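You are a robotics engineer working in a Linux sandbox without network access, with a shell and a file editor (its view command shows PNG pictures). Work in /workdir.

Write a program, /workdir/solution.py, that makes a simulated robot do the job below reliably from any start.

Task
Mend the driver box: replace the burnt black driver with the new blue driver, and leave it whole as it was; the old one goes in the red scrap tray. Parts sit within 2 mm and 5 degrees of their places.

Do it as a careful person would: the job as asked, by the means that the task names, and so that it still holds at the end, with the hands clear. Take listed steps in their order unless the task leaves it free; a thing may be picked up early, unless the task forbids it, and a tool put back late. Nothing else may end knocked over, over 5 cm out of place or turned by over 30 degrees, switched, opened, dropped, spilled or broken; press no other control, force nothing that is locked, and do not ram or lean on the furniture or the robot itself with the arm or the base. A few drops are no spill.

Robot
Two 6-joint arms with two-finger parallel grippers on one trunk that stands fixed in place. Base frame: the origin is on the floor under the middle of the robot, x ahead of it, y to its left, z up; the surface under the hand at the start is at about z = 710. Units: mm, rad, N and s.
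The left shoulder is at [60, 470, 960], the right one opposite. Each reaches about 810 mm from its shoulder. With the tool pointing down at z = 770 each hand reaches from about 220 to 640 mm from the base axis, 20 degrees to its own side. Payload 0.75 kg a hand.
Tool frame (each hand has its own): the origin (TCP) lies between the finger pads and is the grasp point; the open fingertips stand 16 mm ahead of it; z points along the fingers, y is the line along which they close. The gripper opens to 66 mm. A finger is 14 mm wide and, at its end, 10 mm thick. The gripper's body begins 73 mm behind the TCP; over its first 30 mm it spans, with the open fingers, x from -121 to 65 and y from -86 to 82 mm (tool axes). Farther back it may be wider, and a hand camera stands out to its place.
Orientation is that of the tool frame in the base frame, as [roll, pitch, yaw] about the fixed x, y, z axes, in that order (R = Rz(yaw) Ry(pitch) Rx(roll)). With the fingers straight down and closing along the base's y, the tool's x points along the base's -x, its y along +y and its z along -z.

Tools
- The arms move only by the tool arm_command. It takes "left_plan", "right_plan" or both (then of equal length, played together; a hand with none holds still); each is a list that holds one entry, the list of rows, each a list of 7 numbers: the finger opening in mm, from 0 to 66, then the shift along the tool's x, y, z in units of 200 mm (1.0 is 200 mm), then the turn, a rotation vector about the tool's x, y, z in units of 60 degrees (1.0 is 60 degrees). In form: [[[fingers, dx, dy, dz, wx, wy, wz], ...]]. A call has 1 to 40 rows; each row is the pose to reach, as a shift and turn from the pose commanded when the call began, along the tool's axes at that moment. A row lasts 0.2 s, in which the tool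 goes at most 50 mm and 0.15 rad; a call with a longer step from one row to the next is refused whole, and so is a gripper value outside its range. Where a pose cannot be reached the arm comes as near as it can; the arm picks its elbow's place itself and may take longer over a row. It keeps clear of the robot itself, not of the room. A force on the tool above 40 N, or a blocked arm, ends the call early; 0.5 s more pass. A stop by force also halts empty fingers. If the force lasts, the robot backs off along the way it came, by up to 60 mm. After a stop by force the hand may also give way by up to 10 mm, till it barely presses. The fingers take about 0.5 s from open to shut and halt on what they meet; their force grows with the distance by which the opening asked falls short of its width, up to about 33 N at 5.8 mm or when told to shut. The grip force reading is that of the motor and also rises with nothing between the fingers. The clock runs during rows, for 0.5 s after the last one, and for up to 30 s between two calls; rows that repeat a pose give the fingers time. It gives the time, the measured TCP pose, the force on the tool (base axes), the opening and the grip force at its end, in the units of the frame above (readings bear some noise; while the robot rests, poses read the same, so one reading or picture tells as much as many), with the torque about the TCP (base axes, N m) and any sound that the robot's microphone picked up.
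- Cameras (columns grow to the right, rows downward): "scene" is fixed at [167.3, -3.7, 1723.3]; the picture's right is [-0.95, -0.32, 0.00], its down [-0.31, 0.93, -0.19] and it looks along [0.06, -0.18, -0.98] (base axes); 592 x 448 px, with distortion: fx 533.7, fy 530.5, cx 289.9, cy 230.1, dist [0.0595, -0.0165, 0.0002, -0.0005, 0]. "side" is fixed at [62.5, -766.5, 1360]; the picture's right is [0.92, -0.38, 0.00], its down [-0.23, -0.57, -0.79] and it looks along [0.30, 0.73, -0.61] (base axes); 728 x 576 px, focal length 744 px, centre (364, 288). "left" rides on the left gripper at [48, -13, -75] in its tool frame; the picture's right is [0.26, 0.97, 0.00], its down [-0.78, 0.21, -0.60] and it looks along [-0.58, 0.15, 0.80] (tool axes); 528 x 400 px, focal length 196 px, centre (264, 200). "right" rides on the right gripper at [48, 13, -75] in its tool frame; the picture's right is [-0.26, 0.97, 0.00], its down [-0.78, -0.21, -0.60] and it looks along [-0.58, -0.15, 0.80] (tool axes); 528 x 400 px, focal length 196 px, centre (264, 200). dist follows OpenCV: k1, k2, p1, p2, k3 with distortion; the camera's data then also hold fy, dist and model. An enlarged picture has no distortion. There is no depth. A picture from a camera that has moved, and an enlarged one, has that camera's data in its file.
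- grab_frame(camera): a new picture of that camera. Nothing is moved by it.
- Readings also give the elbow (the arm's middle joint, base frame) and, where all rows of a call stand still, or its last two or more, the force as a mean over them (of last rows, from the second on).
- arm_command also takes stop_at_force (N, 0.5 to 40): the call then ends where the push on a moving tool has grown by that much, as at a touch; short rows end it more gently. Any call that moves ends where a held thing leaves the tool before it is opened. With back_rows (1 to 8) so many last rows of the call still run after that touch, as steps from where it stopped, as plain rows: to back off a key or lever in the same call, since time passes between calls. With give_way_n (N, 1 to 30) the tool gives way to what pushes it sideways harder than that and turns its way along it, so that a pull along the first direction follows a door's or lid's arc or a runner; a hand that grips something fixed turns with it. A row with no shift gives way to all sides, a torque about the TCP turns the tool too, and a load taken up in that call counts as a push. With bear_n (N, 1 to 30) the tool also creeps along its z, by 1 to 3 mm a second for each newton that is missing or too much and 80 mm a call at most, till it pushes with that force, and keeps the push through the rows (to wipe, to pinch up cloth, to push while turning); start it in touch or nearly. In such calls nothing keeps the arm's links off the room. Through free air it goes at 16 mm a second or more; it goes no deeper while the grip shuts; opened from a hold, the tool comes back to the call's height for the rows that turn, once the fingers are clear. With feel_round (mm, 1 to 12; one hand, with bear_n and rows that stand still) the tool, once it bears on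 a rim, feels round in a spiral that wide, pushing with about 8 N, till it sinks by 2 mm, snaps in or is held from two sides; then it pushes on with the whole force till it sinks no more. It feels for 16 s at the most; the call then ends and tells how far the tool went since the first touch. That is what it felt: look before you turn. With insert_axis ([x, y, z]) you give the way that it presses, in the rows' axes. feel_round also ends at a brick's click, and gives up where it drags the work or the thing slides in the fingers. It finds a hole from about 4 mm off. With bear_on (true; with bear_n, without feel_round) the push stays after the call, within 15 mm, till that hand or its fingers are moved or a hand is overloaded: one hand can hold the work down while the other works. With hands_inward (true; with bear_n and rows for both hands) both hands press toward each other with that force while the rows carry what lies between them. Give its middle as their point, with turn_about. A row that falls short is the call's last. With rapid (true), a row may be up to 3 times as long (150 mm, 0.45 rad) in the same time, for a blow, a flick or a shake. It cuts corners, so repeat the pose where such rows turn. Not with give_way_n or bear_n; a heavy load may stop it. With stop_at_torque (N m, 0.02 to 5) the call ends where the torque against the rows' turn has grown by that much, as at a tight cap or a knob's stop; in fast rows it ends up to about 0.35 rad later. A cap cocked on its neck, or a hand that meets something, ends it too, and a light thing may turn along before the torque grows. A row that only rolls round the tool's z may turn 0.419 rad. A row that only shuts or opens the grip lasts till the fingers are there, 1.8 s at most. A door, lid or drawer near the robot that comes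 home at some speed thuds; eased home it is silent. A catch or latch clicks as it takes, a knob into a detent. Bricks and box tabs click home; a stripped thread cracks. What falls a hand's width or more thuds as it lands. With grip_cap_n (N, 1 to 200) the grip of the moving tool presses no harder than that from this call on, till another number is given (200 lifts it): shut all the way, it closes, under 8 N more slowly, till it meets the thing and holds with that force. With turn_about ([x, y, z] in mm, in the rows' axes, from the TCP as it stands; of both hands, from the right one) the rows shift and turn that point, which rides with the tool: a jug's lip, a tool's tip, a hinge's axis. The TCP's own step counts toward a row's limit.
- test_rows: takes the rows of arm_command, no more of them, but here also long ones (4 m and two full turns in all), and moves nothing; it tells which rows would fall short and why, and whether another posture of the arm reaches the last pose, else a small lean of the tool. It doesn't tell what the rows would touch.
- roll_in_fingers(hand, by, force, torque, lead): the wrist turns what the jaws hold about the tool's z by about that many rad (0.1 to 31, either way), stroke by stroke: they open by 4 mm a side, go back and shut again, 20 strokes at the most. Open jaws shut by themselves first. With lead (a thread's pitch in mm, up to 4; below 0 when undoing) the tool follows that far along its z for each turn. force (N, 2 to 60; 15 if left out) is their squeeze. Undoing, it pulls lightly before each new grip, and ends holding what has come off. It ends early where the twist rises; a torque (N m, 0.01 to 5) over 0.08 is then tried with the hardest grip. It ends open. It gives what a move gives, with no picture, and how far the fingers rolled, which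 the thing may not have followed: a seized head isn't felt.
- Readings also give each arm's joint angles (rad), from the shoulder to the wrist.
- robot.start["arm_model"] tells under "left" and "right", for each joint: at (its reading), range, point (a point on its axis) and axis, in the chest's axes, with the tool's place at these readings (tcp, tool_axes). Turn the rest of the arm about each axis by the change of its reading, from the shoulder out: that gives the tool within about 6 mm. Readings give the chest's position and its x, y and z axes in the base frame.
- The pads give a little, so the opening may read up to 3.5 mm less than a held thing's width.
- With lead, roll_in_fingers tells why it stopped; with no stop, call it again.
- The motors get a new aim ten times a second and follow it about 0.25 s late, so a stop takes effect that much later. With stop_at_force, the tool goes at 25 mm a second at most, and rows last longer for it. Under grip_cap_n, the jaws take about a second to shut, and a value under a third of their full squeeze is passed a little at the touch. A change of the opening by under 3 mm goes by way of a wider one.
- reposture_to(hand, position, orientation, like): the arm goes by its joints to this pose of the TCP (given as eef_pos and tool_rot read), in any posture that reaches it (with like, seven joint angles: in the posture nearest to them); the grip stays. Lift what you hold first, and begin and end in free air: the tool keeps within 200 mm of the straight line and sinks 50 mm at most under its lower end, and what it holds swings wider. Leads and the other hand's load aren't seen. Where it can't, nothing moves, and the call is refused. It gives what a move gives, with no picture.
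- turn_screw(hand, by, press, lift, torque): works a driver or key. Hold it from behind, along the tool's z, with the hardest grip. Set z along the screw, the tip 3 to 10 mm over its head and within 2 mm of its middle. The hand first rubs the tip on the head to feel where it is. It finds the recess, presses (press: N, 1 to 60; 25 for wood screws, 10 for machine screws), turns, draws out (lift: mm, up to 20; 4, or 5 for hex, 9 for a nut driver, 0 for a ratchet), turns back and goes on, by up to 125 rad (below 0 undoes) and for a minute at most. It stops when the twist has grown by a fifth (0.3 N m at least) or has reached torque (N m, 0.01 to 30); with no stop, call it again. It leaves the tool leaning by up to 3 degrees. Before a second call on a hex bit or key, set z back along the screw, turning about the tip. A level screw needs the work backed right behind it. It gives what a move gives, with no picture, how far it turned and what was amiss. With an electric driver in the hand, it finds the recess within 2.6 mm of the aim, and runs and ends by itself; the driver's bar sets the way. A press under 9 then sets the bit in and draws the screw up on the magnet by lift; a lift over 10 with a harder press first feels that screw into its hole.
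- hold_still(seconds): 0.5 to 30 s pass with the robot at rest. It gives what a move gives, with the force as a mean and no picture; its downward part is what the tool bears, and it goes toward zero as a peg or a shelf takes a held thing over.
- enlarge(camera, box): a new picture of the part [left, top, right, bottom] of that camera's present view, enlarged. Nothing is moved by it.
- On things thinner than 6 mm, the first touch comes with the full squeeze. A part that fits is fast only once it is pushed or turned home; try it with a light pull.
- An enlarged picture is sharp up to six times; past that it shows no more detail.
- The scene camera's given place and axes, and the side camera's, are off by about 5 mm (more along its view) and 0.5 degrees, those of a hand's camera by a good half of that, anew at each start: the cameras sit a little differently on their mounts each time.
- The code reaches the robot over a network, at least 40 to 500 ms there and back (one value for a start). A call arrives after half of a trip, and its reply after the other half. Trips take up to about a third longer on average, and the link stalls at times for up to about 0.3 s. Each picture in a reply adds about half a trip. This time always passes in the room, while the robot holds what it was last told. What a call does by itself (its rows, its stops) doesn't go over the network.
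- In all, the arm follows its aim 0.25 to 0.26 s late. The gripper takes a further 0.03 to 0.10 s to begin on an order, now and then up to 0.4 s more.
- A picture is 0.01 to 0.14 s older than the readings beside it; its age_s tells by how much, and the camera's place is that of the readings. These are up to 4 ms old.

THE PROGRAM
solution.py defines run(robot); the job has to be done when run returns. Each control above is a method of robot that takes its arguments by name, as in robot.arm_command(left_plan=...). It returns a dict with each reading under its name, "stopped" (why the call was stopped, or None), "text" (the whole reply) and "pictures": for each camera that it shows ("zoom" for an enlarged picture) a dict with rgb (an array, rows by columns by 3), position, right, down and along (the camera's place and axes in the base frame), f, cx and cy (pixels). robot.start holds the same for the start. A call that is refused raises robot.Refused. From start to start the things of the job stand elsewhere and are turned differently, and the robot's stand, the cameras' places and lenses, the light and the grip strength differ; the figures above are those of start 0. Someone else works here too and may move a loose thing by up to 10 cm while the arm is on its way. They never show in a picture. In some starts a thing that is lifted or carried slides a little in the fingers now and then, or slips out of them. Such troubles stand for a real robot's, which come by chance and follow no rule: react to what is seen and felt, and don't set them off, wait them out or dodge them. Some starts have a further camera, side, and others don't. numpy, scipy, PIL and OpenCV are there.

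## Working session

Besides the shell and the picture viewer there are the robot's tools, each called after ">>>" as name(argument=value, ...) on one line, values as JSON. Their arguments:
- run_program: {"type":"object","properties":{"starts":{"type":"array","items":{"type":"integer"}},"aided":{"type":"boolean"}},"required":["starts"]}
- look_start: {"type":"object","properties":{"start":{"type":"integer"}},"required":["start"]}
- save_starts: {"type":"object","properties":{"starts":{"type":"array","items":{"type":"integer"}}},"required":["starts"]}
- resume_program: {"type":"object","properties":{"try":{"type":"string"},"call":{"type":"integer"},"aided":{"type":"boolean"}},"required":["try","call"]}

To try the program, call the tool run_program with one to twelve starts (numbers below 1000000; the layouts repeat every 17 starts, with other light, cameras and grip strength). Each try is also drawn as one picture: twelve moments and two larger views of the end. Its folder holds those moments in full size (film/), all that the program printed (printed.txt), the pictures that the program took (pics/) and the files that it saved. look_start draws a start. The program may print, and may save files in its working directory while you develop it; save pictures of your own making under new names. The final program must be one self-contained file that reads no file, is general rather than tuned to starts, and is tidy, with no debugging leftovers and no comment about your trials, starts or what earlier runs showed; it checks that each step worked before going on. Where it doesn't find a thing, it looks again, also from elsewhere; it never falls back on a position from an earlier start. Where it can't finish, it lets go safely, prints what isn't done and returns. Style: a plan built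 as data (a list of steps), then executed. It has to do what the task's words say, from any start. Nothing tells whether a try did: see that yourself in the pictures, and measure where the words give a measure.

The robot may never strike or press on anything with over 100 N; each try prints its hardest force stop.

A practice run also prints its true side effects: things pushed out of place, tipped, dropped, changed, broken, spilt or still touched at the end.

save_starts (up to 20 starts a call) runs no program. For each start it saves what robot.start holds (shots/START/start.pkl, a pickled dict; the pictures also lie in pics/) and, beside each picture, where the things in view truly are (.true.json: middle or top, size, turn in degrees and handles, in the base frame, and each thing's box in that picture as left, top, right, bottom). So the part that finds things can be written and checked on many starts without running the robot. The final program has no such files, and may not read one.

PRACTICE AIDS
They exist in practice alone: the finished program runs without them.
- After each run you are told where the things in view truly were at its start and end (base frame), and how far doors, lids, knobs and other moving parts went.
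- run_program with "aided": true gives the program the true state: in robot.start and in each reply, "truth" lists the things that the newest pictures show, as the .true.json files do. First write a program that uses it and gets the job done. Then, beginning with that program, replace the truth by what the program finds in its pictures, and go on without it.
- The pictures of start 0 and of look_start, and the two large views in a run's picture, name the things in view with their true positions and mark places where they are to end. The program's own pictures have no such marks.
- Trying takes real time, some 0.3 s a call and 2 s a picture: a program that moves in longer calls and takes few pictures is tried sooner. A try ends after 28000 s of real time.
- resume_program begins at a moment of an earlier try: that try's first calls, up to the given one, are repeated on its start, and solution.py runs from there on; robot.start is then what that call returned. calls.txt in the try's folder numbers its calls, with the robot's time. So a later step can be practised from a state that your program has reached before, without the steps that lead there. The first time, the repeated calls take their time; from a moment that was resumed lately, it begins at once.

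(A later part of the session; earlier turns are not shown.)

```bash
cd /workdir && ls -la . src exp runs && cat src/a_geometry.py
```

```text
.:
total 48
drwxr-xr-x  8 agent agent 4096 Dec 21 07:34 .
drwxr-xr-x 22 root  root  4096 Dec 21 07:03 ..
drwxr-xr-x  2 agent agent 4096 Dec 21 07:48 exp
-rw-r--r--  1 agent agent  375 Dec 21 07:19 mont.py
drwxr-xr-x  2 agent agent 4096 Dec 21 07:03 pics
drwxr-xr-x 10 agent agent 4096 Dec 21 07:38 runs
drwxr-xr-x 39 agent agent 4096 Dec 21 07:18 shots
-rw-r--r--  1 agent agent 7768 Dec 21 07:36 solution.py
drwxr-xr-x  2 agent agent 4096 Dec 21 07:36 src
drwxr-xr-x  3 agent agent 4096 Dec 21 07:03 start0

exp:
total 56
drwxr-xr-x 2 agent agent 4096 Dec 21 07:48 .
drwxr-xr-x 8 agent agent 4096 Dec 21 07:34 ..
-rw-r--r-- 1 agent agent 1854 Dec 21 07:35 ba.py
-rw-r--r-- 1 agent agent 1283 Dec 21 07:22 e1.py
-rw-r--r-- 1 agent agent 1197 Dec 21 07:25 e2.py
-rw-r--r-- 1 agent agent 1350 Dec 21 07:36 e3.py
-rw-r--r-- 1 agent agent 2638 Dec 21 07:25 lib0.py
-rw-r--r-- 1 agent agent 1286 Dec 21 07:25 ortho.py
-rw-r--r-- 1 agent agent 3456 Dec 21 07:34 pm.py
-rw-r--r-- 1 agent agent 1499 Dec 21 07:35 t1.py
-rw-r--r-- 1 agent agent  749 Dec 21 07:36 t2.py
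-rw-r--r-- 1 agent agent 1772 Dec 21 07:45 t3.py
-rw-r--r-- 1 agent agent 3086 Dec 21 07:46 t4.py
-rw-r--r-- 1 agent agent 1007 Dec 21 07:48 t5.py

runs:
total 40
drwxr-xr-x 10 agent agent 4096 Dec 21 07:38 .
drwxr-xr-x  8 agent agent 4096 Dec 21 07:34 ..
drwxr-xr-x  4 agent agent 4096 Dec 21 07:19 003_start7
drwxr-xr-x  4 agent agent 4096 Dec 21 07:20 004_start0
drwxr-xr-x  4 agent agent 4096 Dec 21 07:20 004_start23
drwxr-xr-x  4 agent agent 4096 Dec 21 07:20 004_start4
drwxr-xr-x  4 agent agent 4096 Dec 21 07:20 004_start6
drwxr-xr-x  4 agent agent 4096 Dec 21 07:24 005_start7
drwxr-xr-x  4 agent agent 4096 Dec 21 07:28 006_start7
drwxr-xr-x  4 agent agent 4096 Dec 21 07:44 007_start14

src:
total 32
drwxr-xr-x 2 agent agent  4096 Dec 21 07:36 .
drwxr-xr-x 8 agent agent  4096 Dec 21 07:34 ..
-rw-r--r-- 1 agent agent  1637 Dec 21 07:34 a_geometry.py
-rw-r--r-- 1 agent agent 13635 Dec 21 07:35 b_vision.py
-rw-r--r-- 1 agent agent  2143 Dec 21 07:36 d_kinematics.py
from collections import namedtuple
from itertools import product

import cv2
import numpy as np
from scipy.spatial import ConvexHull
from scipy.spatial.transform import Rotation

# ---------------------------------------------------------------- poses (4 x 4 matrices, mm)


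def turn(vector):
    return Rotation.from_rotvec(vector).as_matrix()


def turn_vector(matrix):
    return Rotation.from_matrix(matrix[:3, :3]).as_rotvec()


def pose(position=(0, 0, 0), rotation=None):
    T = np.eye(4)
    T[:3, 3] = position
    if rotation is not None:
        T[:3, :3] = rotation
    return T


def flat_pose(x, y, z, yaw=0.0):
    return pose((x, y, z), turn((0, 0, yaw)))


def inverse(T):
    return pose(-T[:3, :3].T @ T[:3, 3], T[:3, :3].T)


def apply(T, points):
    return np.asarray(points, float) @ T[:3, :3].T + T[:3, 3]


def shifted(T, shift):
    return pose(shift) @ T


def raised(T, height):
    return shifted(T, (0, 0, height))


def nudged(T, twist, about=None):
    """T shifted by twist[:3] and turned by twist[3:] (base axes) about a point, by default its origin."""
    about = T[:3, 3] if about is None else about
    R = turn(twist[3:])
    return pose(about + twist[:3] - R @ about, R) @ T


def twist_between(A, B, point=(0, 0, 0)):
    """The shift of a point of A's frame, and the turn, that take A to B (base axes)."""
    return np.r_[apply(B, point) - apply(A, point), turn_vector(B[:3, :3] @ A[:3, :3].T)]


def blend(A, B, share):
    return nudged(A, share * twist_between(A, B))


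def yaw_of(T):
    return np.arctan2(T[1, 0], T[0, 0])


def length(vector):
    return float(np.linalg.norm(vector))
```

```bash
cd /workdir && cat src/b_vision.py src/d_kinematics.py
```

```text
# ---------------------------------------------------------------- pictures and the fitting of shapes

NOTHING, YELLOW, BLUE, RED, GREEN, WHITE, DARK, METAL, HOLE, SCREEN = range(10)


def ramp(value, low, high):
    return np.clip((value - low) / (high - low), 0.0, 1.0)


def colour_shares(rgb):
    """How yellow, blue, red and green each pixel is (0 to 1), indexed by material in the last axis."""
    r, g, b = np.moveaxis(rgb, -1, 0)
    top = np.maximum(np.maximum(r, g), b) + 12.0
    shares = np.zeros(rgb.shape[:-1] + (GREEN + 1,), np.float32)
    shares[..., YELLOW] = ramp((np.minimum(r, g) - b) / top, 0.12, 0.45) * ramp((r - g) / top, -0.25, -0.08)
    shares[..., BLUE] = ramp((b - r) / top, 0.15, 0.40) * ramp((b - g) / top, 0.02, 0.15)
    shares[..., RED] = ramp((r - g) / top, 0.20, 0.42) * ramp((g - b) / top, 0.35, 0.18)
    shares[..., GREEN] = ramp((g - r) / top, 0.06, 0.25) * ramp((g - b) / top, 0.0, 0.10)
    return shares


class View:
    """A picture with its camera."""

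    def __init__(self, picture):
        self.rgb = picture["rgb"].astype(np.float32)
        self.size = np.array(self.rgb.shape[1::-1], float)
        self.eye = np.array(picture["position"], float)
        left, _, right = np.linalg.svd(np.array([picture[k] for k in ("right", "down", "along")], float))
        self.axes = left @ right
        self.focal = np.array([picture["f"], picture.get("fy", picture["f"])], float)
        self.centre = np.array([picture["cx"], picture["cy"]], float)
        self.radial = np.array(picture.get("dist", np.zeros(5)), float)[[0, 1, 4]]
        self.blurred = {}

    def stretch(self, xy):
        r2 = (xy ** 2).sum(-1, keepdims=True)
        return 1 + r2 * (self.radial[0] + r2 * (self.radial[1] + r2 * self.radial[2]))

    def project(self, points):
        local = (np.asarray(points, float) - self.eye) @ self.axes.T
        depth = np.maximum(local[..., 2], 1e-3)
        xy = np.clip(local[..., :2] / depth[..., None], -8, 8)
        return xy * self.stretch(np.clip(xy, -0.9, 0.9)) * self.focal + self.centre, depth

    def rays(self, pixels):
        """Directions whose multiples by a depth lead from the eye to what the pixels show."""
        xy = seen = (np.asarray(pixels, float) - self.centre) / self.focal
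        for _ in range(4 if self.radial.any() else 0):
            xy = seen / self.stretch(xy)
        return xy @ self.axes[:2] + self.axes[2]

    def on_level(self, pixels, z):
        rays = self.rays(pixels)
        return self.eye + rays * ((z - self.eye[2]) / rays[..., 2:])

    def inside(self, pixels, margin=0.0):
        return np.all((pixels >= margin) & (pixels <= self.size - margin), -1)

    def sample(self, pixels, blur=0.0):
        blur = round(2 * blur) / 2
        if blur not in self.blurred:
            self.blurred[blur] = cv2.GaussianBlur(self.rgb, (0, 0), blur) if blur else self.rgb
        return sample_image(self.blurred[blur], pixels)


def sample_image(image, pixels):
    grid = (pixels.reshape(-1, 2) - 0.5).astype(np.float32)
    padded = np.zeros((-(-len(grid) // 512) * 512, 2), np.float32)
    padded[:len(grid)] = grid
    values = cv2.remap(image, padded.reshape(-1, 512, 2), None, cv2.INTER_LINEAR, borderMode=cv2.BORDER_REPLICATE)
    return values.reshape(len(padded), -1)[:len(grid)].reshape(pixels.shape[:-1] + image.shape[2:])


class Shape:
    """Blocks (x0, x1, y0, y1, z0, z1, material, traced) and convex hulls (corners, material, traced edges).

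    Points along the traced edges are looked for in pictures; the rest only hides what lies behind it.
    """

    def __init__(self, blocks=(), hulls=(), spacing=1.0):
        self.blocks = list(blocks)
        table = np.array([b[:7] for b in self.blocks], float).reshape(-1, 7)
        self.low, self.high = table[:, 0:6:2], table[:, 1:6:2]
        self.materials = table[:, 6].astype(int)
        self.hulls = [(np.unique(ConvexHull(c).equations.round(6), axis=0), m) for c, m, _ in hulls]
        lines = [line for b in self.blocks if b[7] for line in block_edges(b)]
        lines += [(c[i], c[j]) for c, _, edges in hulls for i, j in edges]
        corners = np.vstack([self.low, self.high] + [c for c, _, _ in hulls])
        self.corners = np.array(list(product(*zip(corners.min(0), corners.max(0)))))
        self.middle = self.corners.mean(0)
        self.lines = np.array(lines, float).reshape(-1, 2, 3)
        spans = self.lines[:, 1] - self.lines[:, 0]
        counts = np.maximum(1, np.round(np.linalg.norm(spans, axis=1) / spacing)).astype(int)
        self.line_of = np.repeat(np.arange(len(counts)), counts)
        self.place_on_line = np.arange(counts.sum()) - np.repeat(np.cumsum(counts) - counts, counts)
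        self.share = (self.place_on_line + 0.5) / counts[self.line_of]
        self.points = self.lines[self.line_of, 0] + self.share[:, None] * spans[self.line_of]
        self.steps = (spans / counts[:, None])[self.line_of]

    def cast(self, T, eye, rays):
        """Depth, material and face number of the first surface along each ray."""
        start = apply(inverse(T), eye).astype(np.float32)
        rays = (rays @ T[:3, :3]).astype(np.float32)
        rays[np.abs(rays) < 1e-7] = 1e-7
        each = np.arange(len(rays))
        depth = np.full(len(rays), np.inf)
        material, face = np.zeros(len(rays), int), np.zeros(len(rays), int)
        if self.blocks:
            entries, leave = [], np.inf
            for k in range(3):
                a = (self.low[:, k] - start[k]).astype(np.float32) / rays[:, k, None]
                b = (self.high[:, k] - start[k]).astype(np.float32) / rays[:, k, None]
                entries.append(np.minimum(a, b))
                leave = np.minimum(leave, np.maximum(a, b))
            enter = np.maximum(np.maximum(entries[0], entries[1]), entries[2])
            enter[(enter > leave) | (enter < 0)] = np.inf
            first = enter.argmin(1)
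            depth = enter[each, first].astype(float)
            hit = np.isfinite(depth)
            material = self.materials[first] * hit
            face = (1 + np.argmax([e[each, first] for e in entries], 0)) * hit
        for planes, stuff in self.hulls:
            slope = rays @ planes[:, :3].T
            crossing = -(planes[:, :3] @ start + planes[:, 3]) / np.where(np.abs(slope) < 1e-9, 1e-9, slope)
            entering = np.where(slope < 0, crossing, -np.inf)
            enter = entering.max(1)
            hit = (enter <= np.where(slope >= 0, crossing, np.inf).min(1)) & (enter > 0) & (enter < depth)
            depth[hit], material[hit], face[hit] = enter[hit], stuff, 4 + entering.argmax(1)[hit]
        return depth, material, face


def block_edges(block):
    spans = [block[0:2], block[2:4], block[4:6]]
    if spans[2][1] - spans[2][0] < 0.2:
        spans[2] = spans[2][1:]
    for axis in range(3):
        if len(spans[axis]) == 2:
            for rest in product(*(spans[k] for k in range(3) if k != axis)):
                yield [rest[:axis] + (end,) + rest[axis:] for end in spans[axis]]


def cast_all(bodies, eye, rays):
    depth, material, face = bodies[0][0].cast(bodies[0][1], eye, rays)
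    for shape, T in bodies[1:]:
        d, m, f = shape.cast(T, eye, rays)
        nearer = d < depth
        depth[nearer], material[nearer], face[nearer] = d[nearer], m[nearer], f[nearer]
    return depth, material, face


Edges = namedtuple("Edges", "view index normals behind ahead")
Match = namedtuple("Match", "view index normals pixels weights expected")
Fit = namedtuple("Fit", "pose share count spread")


def visible_edges(shape, T, view, others, creases=True):
    """The shape's edge points that the view shows clearly, with the materials on their two sides.

    Creases, the edges within one material, are easily mistaken for one another from afar.
    """
    points = apply(T, shape.points)
    pixels, depth = view.project(points)
    along = view.project(points + 0.1 * shape.steps @ T[:3, :3].T)[0] - pixels
    pitch = 10 * np.linalg.norm(along, axis=1) + 1e-6
    every = np.ceil(4.0 / pitch).astype(int)
    index = np.flatnonzero(view.inside(pixels, 4) & (depth > 15) & (shape.place_on_line % every == every // 2))
    pixels, depth = pixels[index], depth[index]
    normals = along[index, ::-1] * (-10, 10) / pitch[index, None]
    probes = pixels + np.array([-1.8, -0.3, 0.3, 1.8])[:, None, None] * normals
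    hits = cast_all([(shape, T)] + list(others), view.eye, view.rays(probes.reshape(-1, 2)))
    far, material, face = (h.reshape(4, -1) for h in hits)
    far = np.minimum(far, 1e5)
    label = material * 64 + face
    slack = 0.4 + 2.5 * depth / view.focal[0]
    clear = (label[0] == label[1]) & (label[2] == label[3]) & (label[1] != label[2])
    clear &= np.abs(np.minimum(far[1], far[2]) - depth) < slack
    clear &= (material[1] != SCREEN) & (material[2] != SCREEN)
    clear &= (material[1] != material[2]) | (np.isin(material[1], (BLUE, WHITE)) & creases)
    clear &= np.isin(material[1:3], (NOTHING, METAL)).sum(0) < 2
    return Edges(view, index[clear], normals[clear], material[1][clear], material[2][clear])


BRIGHTNESS = np.array([0, 1, 0, 0, 0, 2, -2, 0, -1, 0])


def edge_scores(profiles, behind, ahead):
    """How well each place along a colour profile passes from the one material to the other."""
    shares = colour_shares(profiles)
    light = np.log(profiles.mean(-1) + 12.0)
    rise = light[:, 4:] - light[:, :-4]
    total, terms = np.zeros(rise.shape), np.zeros(len(rise))
    for material, sign in ((behind, -1), (ahead, 1)):
        tinted = (material >= YELLOW) & (material <= GREEN) & (behind != ahead)
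        own = shares[np.arange(len(shares)), :, np.where(tinted, material, 0)]
        total += sign * (own[:, 4:] - own[:, :-4])
        terms += tinted
    order = np.sign(BRIGHTNESS[ahead] - BRIGHTNESS[behind])
    total += np.tanh(2.5 * order[:, None] * rise)
    terms += order != 0
    plain = terms == 0
    total[plain] = 0.6 * np.tanh(3.0 * np.abs(rise[plain]))
    return total / np.maximum(terms, 1)[:, None]


def match_edges(shape, T, edges, reach):
    """Look for each edge point across its edge, up to reach (mm) away."""
    view = edges.view
    pixels, depth = view.project(apply(T, shape.points[edges.index]))
    radius = np.maximum(2.5, reach * view.focal[0] / depth)
    step = float(np.clip(np.median(radius) / 10, 0.8, 4.0))
    half = int(min(24, np.ceil(radius.max() / step))) + 2
    offsets = step * np.arange(-half, half + 1)
    line = pixels[:, None] + offsets[:, None] * edges.normals[:, None]
    aside = step * edges.normals[:, None, ::-1] * (1.3, -1.3)
    blur = 0.5 * step if step > 1 else 0.0
    profiles = sum(view.sample(line + k * aside, blur) for k in (-1, 0, 1)) / 3
    slope = np.linalg.norm(profiles[:, 2:] - profiles[:, :-2], axis=-1)
    peak = (slope[:, 1:-1] >= slope[:, :-2]) & (slope[:, 1:-1] > slope[:, 2:]) & (slope[:, 1:-1] > 3)
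    distance = np.abs(offsets[2:-2]) / radius[:, None]
    score = edge_scores(profiles, edges.behind, edges.ahead)
    rated = score * peak * (distance <= 1) * (1 - 0.5 * distance ** 2) * view.inside(line[:, 2:-2], 2)
    each, best = np.arange(len(rated)), rated.argmax(1)
    a, b, c = (slope[each, best + k] for k in range(3))
    found = offsets[best + 2] + step * np.clip(0.5 * (c - a) / np.maximum(2 * b - a - c, 1e-6), -0.5, 0.5)
    good = rated[each, best] > 0.12
    pixels = pixels + found[:, None] * edges.normals
    weights = np.minimum(1.0, 1.5 * score[each, best]) / step ** 2
    return Match(view, edges.index[good], edges.normals[good], pixels[good], weights[good], len(good))


def edge_errors(points, match):
    pixels, depth = match.view.project(points)
    return ((pixels - match.pixels) * match.normals).sum(1), depth


def fit_shape(shape, T, views, reaches, leeway, others=(), prior=None):
    """Move a shape till its edges lie on the pictures' edges.

    reaches: the search distances (mm) of the rounds. leeway: how far (mm, rad; base axes) the pose is
    expected to lie from the prior one. others: (shape, pose) pairs that may hide it or lie behind it.
    """
    prior = T if prior is None else prior
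    stiffness = np.diag(1.0 / np.asarray(leeway, float) ** 2)
    probe = np.array([0.05] * 3 + [5e-4] * 3)
    normal, agreeing, expected = stiffness, 0, 0
    for reach in reaches:
        edges = [e for e in (visible_edges(shape, T, v, others, reach <= 1) for v in views) if len(e.index)]
        matches = [match_edges(shape, T, e, reach) for e in edges]
        expected = sum(m.expected for m in matches)
        for scale in (0.6, 0.4, 0.3, 0.25, 0.2):
            about = apply(T, shape.middle)
            moved = [nudged(T, twist, about) for twist in np.diag(probe)]
            normal, pull, agreeing = stiffness.copy(), stiffness @ twist_between(T, prior, shape.middle), 0
            for m in matches:
                local = shape.points[m.index]
                error, depth = edge_errors(apply(T, local), m)
                slopes = np.stack([edge_errors(apply(M, local), m)[0] - error for M in moved], 1) / probe
                per_mm = m.view.focal[0] / depth
                width = np.maximum(0.6, scale * reach * per_mm)
                weights = m.weights / (1 + (error / width) ** 2) ** 2 / (1 + (0.15 * per_mm) ** 2)
                normal += slopes.T @ (slopes * weights[:, None])
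                pull -= slopes.T @ (weights * error)
                agreeing += int((np.abs(error) < np.maximum(0.9, 0.25 * per_mm)).sum())
            T = nudged(T, np.linalg.solve(normal, pull), about)
    return Fit(T, agreeing / max(expected, 1), agreeing, np.sqrt(np.diag(np.linalg.inv(normal))))


# ---------------------------------------------------------------- the arms' kinematics


class Chain:
    """The six working joints of an arm, from the robot's own arm model."""

    def __init__(self, start, side):
        model = start["arm_model"][side]
        chest = pose(start["chest position"], np.array(start["chest axes"], float).T)
        self.used = [i for i, axis in enumerate(model["axis"]) if any(axis)]
        self.zero = np.array(model["at"])[self.used]
        self.limits = np.array(model["range"])[self.used]
        self.points = apply(chest, np.array(model["point"])[self.used])
        self.axes = np.array(model["axis"])[self.used] @ chest[:3, :3].T
        self.axes /= np.linalg.norm(self.axes, axis=1, keepdims=True)
        self.tool = chest @ pose(model["tcp"], Rotation.from_matrix(np.array(model["tool_axes"]).T).as_matrix())
        self.shoulder = self.points[1]
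        self.upper_arm = length(self.points[2] - self.points[1])
        self.forearm = length(self.points[4] - self.points[2])
        self.hand = length(self.tool[:3, 3] - self.points[4])

    def forward(self, joints):
        """The tool's pose and its Jacobian (mm, rad)."""
        T, axes, points = np.eye(4), [], []
        for point, axis, R in zip(self.points, self.axes, turn(self.axes * (joints - self.zero)[:, None])):
            axes.append(T[:3, :3] @ axis)
            points.append(apply(T, point))
            T = T @ pose(point - R @ point, R)
        T = T @ self.tool
        return T, np.hstack([np.cross(axes, T[:3, 3] - points), axes]).T

    def solve(self, T, joints, rounds=12):
        """Joint angles near the given ones for a tool pose, and how far (mm) they miss it."""
        scale = np.array([1, 1, 1, 200, 200, 200.0])
        for _ in range(rounds):
            now, J = self.forward(joints)
            miss, J = twist_between(now, T) * scale, J * scale[:, None]
            if length(miss) < 0.005:
                break
            step = np.linalg.solve(J.T @ J + 4.0 * np.eye(6), J.T @ miss)
            joints = joints + step / max(1.0, np.abs(step).max() / 0.5)
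        return joints, length(miss)
```

```bash
cd /workdir && cat exp/lib0.py exp/pm.py exp/t4.py solution.py
```

```text
import numpy as np, pickle, cv2
from scipy.spatial.transform import Rotation as Rot
np.set_printoptions(precision=2,suppress=True,linewidth=200)
def rv(v): return Rot.from_rotvec(v).as_matrix()
def lg(R): return Rot.from_matrix(R).as_rotvec()
R0=np.diag([-1.,1,-1])
def down(yaw,tilt=0): return rv([0,0,np.radians(yaw)])@R0@rv([0,np.radians(-tilt),0])
def proj(p,X):
    d=np.array(X)-p['position']; z=d@p['along']
    return p['cx']+p['f']*(d@p['right'])/z, p['cy']+p['f']*(d@p['down'])/z
LOG=[]
class Arm:
    def __init__(s,robot,side):
        s.r=robot; s.side=side; s.take(robot.start); s.pc=s.p.copy(); s.Rc=s.R.copy(); s.g=66 if s.w>60 else 0
    def take(s,o):
        k=s.side
        s.o=o; s.p=np.array(o[k+'_eef_pos']); s.R=Rot.from_euler('xyz',o[k+'_tool_rot']).as_matrix()
        s.F=np.array(o[k+'_ft_force']); s.w=o[k+'_grip_width']; s.q=np.array(o[k+'_joint angles'])
    def path(s,poses,g=None,**kw):
        if g is not None: s.g=g
        rows=[[s.g,*(s.Rc.T@(p-s.pc)/200),*(lg(s.Rc.T@R)/np.radians(60))] for p,R in poses]
        o=s.r.arm_command(**{s.side+'_plan':[[list(map(float,r)) for r in rows]]},**kw)
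        s.take(o); s.pc,s.Rc=np.array(poses[-1][0],float),poses[-1][1]
        return o
    def go(s,p,R=None,g=None,step=30,hold=0,**kw):
        p=np.array(p,float); R=s.Rc if R is None else R
        w=lg(s.Rc.T@R); n=int(max(1,np.ceil(np.linalg.norm(p-s.pc)/step),np.ceil(np.linalg.norm(w)/0.13)))
        return s.path([(s.pc+(p-s.pc)*i/n,s.Rc@rv(w*i/n)) for i in range(1,n+1)]+[(p,R)]*hold,g,**kw)
    def rel(s,d,**kw): return s.go(s.pc+np.array(d),**kw)
    def show(s,tag=''):
        o=s.o
        print(tag,'t',o['time_s'],'p',s.p,'p-pc',s.p-s.pc,'dR',np.degrees(lg(s.R@s.Rc.T)),'F',s.F,'w',s.w,'gf',o[s.side+'_grip_force'],o['stopped'] or '',[l for l in o['text'].split('\n') if 'sound' in l.lower() or 'hear' in l.lower()] or '')
def keep(tag,o,arm=None):
    LOG.append(dict(tag=tag,o=o,pc=None if arm is None else arm.pc.copy(),Rc=None if arm is None else arm.Rc.copy()))
def dump(): pickle.dump(LOG,open('log.pkl','wb'))
def zoom(robot,cam,p,X,r):
    u,v=proj(p,X); H,W=p['rgb'].shape[:2]; ry=r*H/W
    u=np.clip(u,r,W-r); v=np.clip(v,ry,H-ry)
    return robot.enlarge(camera=cam,box=[int(u-r),int(v-ry),int(u+r),int(v+ry)])
def thing(o,name): return [t for t in o['truth'] if t['name']==name and 'centre' in t]
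def shoot(robot,A,tag,pts=(),r=60):
    o=robot.grab_frame(camera=A.side); keep(tag,o,A); p=o['pictures'][A.side]
    for X in pts: keep(tag+'_z',zoom(robot,A.side,p,X,r),A)
    return o
def settle(A,p,R=None,n=2):
    A.go(p,R)
    for i in range(n): A.rel(np.array(p)-A.p)
# parametric models for calibration
P0=dict(pz0=8.4,pz1=10.,yx=-7.,sx0=-6.,sx1=8.,sy=6.5,sb=13.,ft=1.3,top=25.,hx=10.2,hw=1.27,hz=5.9,py=6.35,pw=.35,pcx=12.,pcy=9.,pp=2.54,
 seat=3.,kx=11.7,kw=2.1,kz=8.5,mx0=-18.,mx1=-13.,my=9.5,cx0=34.,cx1=44.,cy0=-11.5,cy1=5.5,cz=9.,lx=20.8,ly0=76.5,ly1=81.5,lz=8.,bx=50.,by=95.,bt=1.6,slx=10.2,slw=.8,
 hsx=15.,hsw=2.,hox=24.,hoy=85.,hoz=35.)
def driver_blocks(P,burnt=False,at=(0,0,0)):
    g=lambda k:P[k]
    sink,board=(DARK,DARK) if burnt else (BLUE,RED)
    B=[(-g('pcx'),g('pcx'),-g('pcy'),g('pcy'),g('pz0'),g('pz1'),board,True),
       (-g('pcx'),g('yx'),-g('pcy'),g('pcy'),g('pz1'),g('pz1')+.05,YELLOW,True),
       (-11.,-7.4,-1.8,1.8,g('pz1'),g('pz1')+1.3,SCREEN,False),
       (g('sx0'),g('sx1'),-g('sy'),g('sy'),g('pz1'),g('sb'),sink,True)]
    for i in range(5):
        y=-g('sy')+i*(2*g('sy')-g('ft'))/4
        B.append((g('sx0'),g('sx1'),y,y+g('ft'),g('sb'),g('top'),sink,True))
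    for s in (-1,1):
        y=s*g('py')
        B.append((-g('hx'),g('hx'),y-g('hw'),y+g('hw'),g('hz'),g('pz0'),DARK,True))
        if not any(at):
          for i in range(8):
            x=(i-3.5)*g('pp'); B.append((x-g('pw'),x+g('pw'),y-g('pw'),y+g('pw'),0,g('hz'),YELLOW,True))
    return [(b[0]+at[0],b[1]+at[0],b[2]+at[1],b[3]+at[1],b[4]+at[2],b[5]+at[2])+b[6:] for b in B]
def box_blocks(P,slots=('b','k','b','b')):
    g=lambda k:P[k]
    B=[(-55,55,-100,100,-42,-g('bt'),METAL,False),(-g('bx'),g('bx'),-g('by'),g('by'),-g('bt'),0,GREEN,True)]
    for s in (-1,1):
        B.append((-g('lx'),g('lx'),*sorted((s*g('ly0'),s*g('ly1'))),0,g('lz'),DARK,True))
    for y,k in zip((-57,-19,19,57),slots):
        B.append((g('mx0'),g('mx1'),y-g('my'),y+g('my'),0,.05,YELLOW,True))
        B.append((g('cx0'),g('cx1'),y+g('cy0'),y+g('cy1'),0,g('cz'),WHITE,True))
        B.append((34,43,y+8,y+17,0,11.3,SCREEN,False))
        for s in (-1,1):
            c=y+s*g('py'); B.append((-g('kx'),g('kx'),c-g('kw'),c+g('kw'),0,g('kz'),DARK,True))
        if k: B+=driver_blocks(P,k=='k',(0,y,g('seat')))
    return B
def hood_blocks(P):
    g=lambda k:P[k]
    return [(-g('hox'),g('hox'),-g('hoy'),g('hoy'),0,g('hoz'),WHITE,True)]+[(-g('hsx'),g('hsx'),y-g('hsw'),y+g('hsw'),g('hoz'),g('hoz')+.03,HOLE,True) for y in range(-70,71,10)]
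def draw(view,bodies,which=0,scale=2,reach=1.0,gamma=.65):
    im=cv2.resize((255*(np.clip(view.rgb,0,255)/255)**gamma).astype(np.uint8),None,fx=scale,fy=scale,interpolation=cv2.INTER_CUBIC)
    for k,(shape,T) in enumerate(bodies):
        if which is not None and k!=which: continue
        e=visible_edges(shape,T,view,[b for j,b in enumerate(bodies) if j!=k])
        if not len(e.index): continue
        m=match_edges(shape,T,e,reach); err,dep=edge_errors(apply(T,shape.points[m.index]),m)
        good=set(m.index[np.abs(err)<np.maximum(.9,.25*view.focal[0]/dep)])
        for i,u in zip(e.index,view.project(apply(T,shape.points[e.index]))[0]):
            cv2.circle(im,tuple(np.round((u*scale-.5)*8).astype(int)),9,(0,255,255) if i in good else (255,0,255),-1,cv2.LINE_AA,3)
    return im
def save(ims,nc,path='/tmp/m.png',w=None):
    if w: ims=[cv2.resize(i,(w,int(i.shape[0]*w/i.shape[1])),interpolation=cv2.INTER_AREA) for i in ims]
    H=max(i.shape[0] for i in ims); W=max(i.shape[1] for i in ims)
    M=np.zeros((H*((len(ims)+nc-1)//nc),W*nc,3),np.uint8)
    for k,i in enumerate(ims): M[k//nc*H:k//nc*H+i.shape[0],k%nc*W:k%nc*W+i.shape[1]]=i
    cv2.imwrite(path,M[...,::-1])
import pickle,time
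from scipy.optimize import least_squares
for f in ('src/a_geometry.py','src/b_vision.py','src/d_kinematics.py','exp/pm.py','exp/ba.py'): exec(open(f).read())
np.set_printoptions(precision=3,suppress=True,linewidth=200)
def reading(o,s): return pose(o[s+'_eef_pos'],Rotation.from_euler('xyz',o[s+'_tool_rot']).as_matrix())
def campose(v): return pose(v.eye,v.axes.T)
M={}
for side in ('left','right'):
    Ms=[]
    for s in range(34):
        o=pickle.load(open(f'shots/{s}/start.pkl','rb')); Ms.append(inverse(reading(o,side))@campose(View(o['pictures'][side])))
    Ms=np.array(Ms); print(side,Ms.mean(0)[:3],Ms.std(0)[:3].max(0)); M[side]=pose(Ms.mean(0)[:3,3],Rotation.from_matrix(Ms[:,:3,:3]).mean().as_matrix())
pickle.dump(M,open('/tmp/M.pkl','wb'))
def fingers(F,w):
    a,k1,k2,ky,t0,d,ki,sl,sy=F; hulls=[]
    for s in (-1,1):
        c=[]
        for z in (16,-14):
            h=16-z
            c+=[(a+k1*h,s*(w/2+d+ki*h),z),(a+k1*h,s*(w/2+d+t0+ky*h),z),(-a-k2*h,s*(w/2+d+t0+ky*h),z),(-a-k2*h,s*(w/2+d+ki*h),z)]
        c=np.array(c); c[:,2]+=sl*c[:,0]; c[:,1]+=s*sy*c[:,0]
        hulls.append((np.array(c),DARK,[(0,1),(1,2),(2,3),(3,0),(0,4),(1,5),(2,6),(3,7)]))
    return Shape(hulls=hulls)
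L=pickle.load(open('runs/007_start14/log.pkl','rb')); obs=[]
for i,l in enumerate(L):
    if l['tag']=='finger_r':
        side=list(L[i+1]['o']['pictures'])[0]
        vs=[View(list(L[i+k]['o']['pictures'].values())[0]) for k in (2,3)]
        obs.append((side,l['o'][side+'_grip_width'],vs,campose(vs[0])@inverse(M[side])))
x=np.r_[6,.25,.25,.4,1.5,0,0.05,0,0,np.zeros(12)]
def TT(x,side,T): k=9 if side=='right' else 15; return T@nudged(np.eye(4),x[k:k+6])
for reach in (8,6,4,3,2,1,.6,.4):
    ms=[]
    for side,w,vs,T in obs:
        sh=fingers(x[:9],w)
        for v in vs:
            e=visible_edges(sh,TT(x,side,T),v,())
            if len(e.index): ms.append((side,w,T,sh,match_edges(sh,TT(x,side,T),e,reach)))
    def res(x):
        r=[]
        for side,w,T,sh,m in ms:
            l=fingers(x[:9],w).lines; X=(l[sh.line_of,0]+sh.share[:,None]*(l[sh.line_of,1]-l[sh.line_of,0]))[m.index]
            r.append(edge_errors(apply(TT(x,side,T),X),m)[0])
        return np.concatenate(r+[x[9:]/np.array(([3]*3+[.004]*3)*2),[(x[1]-x[2])*30,x[6]*10,x[8]*100]])
    x=least_squares(res,x,loss='soft_l1',diff_step=None,jac=lambda x:np.stack([(res(x+1e-4*e)-res(x))/1e-4 for e in np.eye(len(x))],1),max_nfev=8).x
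print(x[:9],x[9:15],x[15:],np.median(np.abs(res(x))),[o[1] for o in obs])
save([draw(vs[0],[(fingers(x[:9],w),TT(x,side,T))],reach=.5) for side,w,vs,T in obs],3,w=560)

F=x[:9]; pickle.dump(F,open('/tmp/F.pkl','wb'))
for side in ('left','right'):
  ds=[]
  for s in range(34):
    o=pickle.load(open(f'shots/{s}/start.pkl','rb')); v=View(o['pictures'][side]); T=campose(v)@inverse(M[side])
    f=fit_shape(fingers(F,o[side+'_grip_width']),T@pose((4,0,0)),[v],(7,5,3,2,1,.6),[3]*3+[.004]*3)
    ds.append(np.r_[twist_between(np.eye(4),inverse(T)@f.pose),f.share])
  ds=np.array(ds); print(side,np.median(ds,0),ds.std(0),np.sort(ds[:,-1])[:8])
from collections import namedtuple
from itertools import product

import cv2
import numpy as np
from scipy.spatial import ConvexHull
from scipy.spatial.transform import Rotation

# ---------------------------------------------------------------- poses (4 x 4 matrices, mm)


def turn(vector):
    return Rotation.from_rotvec(vector).as_matrix()


def turn_vector(matrix):
    return Rotation.from_matrix(matrix[:3, :3]).as_rotvec()


def pose(position=(0, 0, 0), rotation=None):
    T = np.eye(4)
    T[:3, 3] = position
    if rotation is not None:
        T[:3, :3] = rotation
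    return T


def flat_pose(x, y, z, yaw=0.0):
    return pose((x, y, z), turn((0, 0, yaw)))


def inverse(T):
    return pose(-T[:3, :3].T @ T[:3, 3], T[:3, :3].T)


def apply(T, points):
    return np.asarray(points, float) @ T[:3, :3].T + T[:3, 3]


def shifted(T, shift):
    return pose(shift) @ T


def raised(T, height):
    return shifted(T, (0, 0, height))


def nudged(T, twist, about=None):
    """T shifted by twist[:3] and turned by twist[3:] (base axes) about a point, by default its origin."""
    about = T[:3, 3] if about is None else about
    R = turn(twist[3:])
    return pose(about + twist[:3] - R @ about, R) @ T


def twist_between(A, B, point=(0, 0, 0)):
    """The shift of a point of A's frame, and the turn, that take A to B (base axes)."""
    return np.r_[apply(B, point) - apply(A, point), turn_vector(B[:3, :3] @ A[:3, :3].T)]


def blend(A, B, share):
    return nudged(A, share * twist_between(A, B))


def yaw_of(T):
    return np.arctan2(T[1, 0], T[0, 0])


def length(vector):
    return float(np.linalg.norm(vector))


# ---------------------------------------------------------------- the arms' kinematics


class Chain:
    """The six working joints of an arm, from the robot's own arm model."""

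    def __init__(self, start, side):
        model = start["arm_model"][side]
        chest = pose(start["chest position"], np.array(start["chest axes"], float).T)
        self.used = [i for i, axis in enumerate(model["axis"]) if any(axis)]
        self.zero = np.array(model["at"])[self.used]
        self.limits = np.array(model["range"])[self.used]
        self.points = apply(chest, np.array(model["point"])[self.used])
        self.axes = np.array(model["axis"])[self.used] @ chest[:3, :3].T
        self.axes /= np.linalg.norm(self.axes, axis=1, keepdims=True)
        self.tool = chest @ pose(model["tcp"], Rotation.from_matrix(np.array(model["tool_axes"]).T).as_matrix())
        self.shoulder = self.points[1]
        self.upper_arm = length(self.points[2] - self.points[1])
        self.forearm = length(self.points[4] - self.points[2])
        self.hand = length(self.tool[:3, 3] - self.points[4])

    def forward(self, joints):
        """The tool's pose and its Jacobian (mm, rad)."""
        T, axes, points = np.eye(4), [], []
        for point, axis, R in zip(self.points, self.axes, turn(self.axes * (joints - self.zero)[:, None])):
            axes.append(T[:3, :3] @ axis)
            points.append(apply(T, point))
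            T = T @ pose(point - R @ point, R)
        T = T @ self.tool
        return T, np.hstack([np.cross(axes, T[:3, 3] - points), axes]).T

    def solve(self, T, joints, rounds=12):
        """Joint angles near the given ones for a tool pose, and how far (mm) they miss it."""
        scale = np.array([1, 1, 1, 200, 200, 200.0])
        for _ in range(rounds):
            now, J = self.forward(joints)
            miss, J = twist_between(now, T) * scale, J * scale[:, None]
            if length(miss) < 0.005:
                break
            step = np.linalg.solve(J.T @ J + 4.0 * np.eye(6), J.T @ miss)
            joints = joints + step / max(1.0, np.abs(step).max() / 0.5)
        return joints, length(miss)


import numpy as np, pickle, cv2
from scipy.spatial.transform import Rotation as Rot
np.set_printoptions(precision=2,suppress=True,linewidth=200)
def rv(v): return Rot.from_rotvec(v).as_matrix()
def lg(R): return Rot.from_matrix(R).as_rotvec()
R0=np.diag([-1.,1,-1])
def down(yaw,tilt=0): return rv([0,0,np.radians(yaw)])@R0@rv([0,np.radians(-tilt),0])
def proj(p,X):
    d=np.array(X)-p['position']; z=d@p['along']
    return p['cx']+p['f']*(d@p['right'])/z, p['cy']+p['f']*(d@p['down'])/z
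LOG=[]
class Arm:
    def __init__(s,robot,side):
        s.r=robot; s.side=side; s.take(robot.start); s.pc=s.p.copy(); s.Rc=s.R.copy(); s.g=66 if s.w>60 else 0
    def take(s,o):
        k=s.side
        s.o=o; s.p=np.array(o[k+'_eef_pos']); s.R=Rot.from_euler('xyz',o[k+'_tool_rot']).as_matrix()
        s.F=np.array(o[k+'_ft_force']); s.w=o[k+'_grip_width']; s.q=np.array(o[k+'_joint angles'])
    def path(s,poses,g=None,**kw):
        if g is not None: s.g=g
        rows=[[s.g,*(s.Rc.T@(p-s.pc)/200),*(lg(s.Rc.T@R)/np.radians(60))] for p,R in poses]
        o=s.r.arm_command(**{s.side+'_plan':[[list(map(float,r)) for r in rows]]},**kw)
        s.take(o); s.pc,s.Rc=np.array(poses[-1][0],float),poses[-1][1]
        return o
    def go(s,p,R=None,g=None,step=30,hold=0,**kw):
        p=np.array(p,float); R=s.Rc if R is None else R
        w=lg(s.Rc.T@R); n=int(max(1,np.ceil(np.linalg.norm(p-s.pc)/step),np.ceil(np.linalg.norm(w)/0.13)))
        return s.path([(s.pc+(p-s.pc)*i/n,s.Rc@rv(w*i/n)) for i in range(1,n+1)]+[(p,R)]*hold,g,**kw)
    def rel(s,d,**kw): return s.go(s.pc+np.array(d),**kw)
    def show(s,tag=''):
        o=s.o
        print(tag,'t',o['time_s'],'p',s.p,'p-pc',s.p-s.pc,'dR',np.degrees(lg(s.R@s.Rc.T)),'F',s.F,'w',s.w,'gf',o[s.side+'_grip_force'],o['stopped'] or '',[l for l in o['text'].split('\n') if 'sound' in l.lower() or 'hear' in l.lower()] or '')
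def keep(tag,o,arm=None):
    LOG.append(dict(tag=tag,o=o,pc=None if arm is None else arm.pc.copy(),Rc=None if arm is None else arm.Rc.copy()))
def dump(): pickle.dump(LOG,open('log.pkl','wb'))
def zoom(robot,cam,p,X,r):
    u,v=proj(p,X); H,W=p['rgb'].shape[:2]; ry=r*H/W
    u=np.clip(u,r,W-r); v=np.clip(v,ry,H-ry)
    return robot.enlarge(camera=cam,box=[int(u-r),int(v-ry),int(u+r),int(v+ry)])
def thing(o,name): return [t for t in o['truth'] if t['name']==name and 'centre' in t]
def shoot(robot,A,tag,pts=(),r=60):
    o=robot.grab_frame(camera=A.side); keep(tag,o,A); p=o['pictures'][A.side]
    for X in pts: keep(tag+'_z',zoom(robot,A.side,p,X,r),A)
    return o
def settle(A,p,R=None,n=2):
    A.go(p,R)
    for i in range(n): A.rel(np.array(p)-A.p)
def run(robot):
    L=Arm(robot,'left'); A=Arm(robot,'right'); C=Chain(robot.start,'right')
    h=np.array(thing(robot.start,'white slotted hood')[0]['centre'])
    keep('start',{k:v for k,v in robot.start.items()})
    L.go([330,330,1000])
    for B,p in ((A,[430,-300,800]),(L,[430,290,800])):
        B.go(np.array(p)+[-30,0,100],down(-60 if B is A else 60)); B.go(p)
        for g in (66,30,13):
            keep('finger_r',B.rel([0,0,0],g=g,hold=3),B)
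            keep('finger',robot.grab_frame(camera=B.side),B)
            keep('finger_z',robot.enlarge(camera=B.side,box=[150,100,390,282]),B)
            keep('finger_z',robot.enlarge(camera=B.side,box=[210,130,330,221]),B)
        B.rel([0,0,0],g=66)
        for cam in ('side','scene'):
            keep('hand_'+cam,zoom(robot,cam,robot.start['pictures'][cam],B.p+[0,0,70],130),B)
    L.go([330,330,1000],down(0))
    A.go([380,-200,900],down(0))
    A.go(h+[0,-19,75],down(0))
    qc,_=C.solve(pose(A.pc,A.Rc),A.q[C.used])
    for j,s in ((0,.002),(1,.007),(2,.006),(4,.005),(3,.003),(5,.003)):
        for d in [1]*6+[-1]*12+[1]*6:
            qc=qc+np.eye(6)[j]*s*d; T=C.forward(qc)[0]
            keep('j%d'%j,A.path([(T[:3,3],T[:3,:3])]),A)
            keep('pic',robot.grab_frame(camera='right'),A)
    for i in range(4):
        keep('wait',robot.hold_still(seconds=3),A)
    dump()
```

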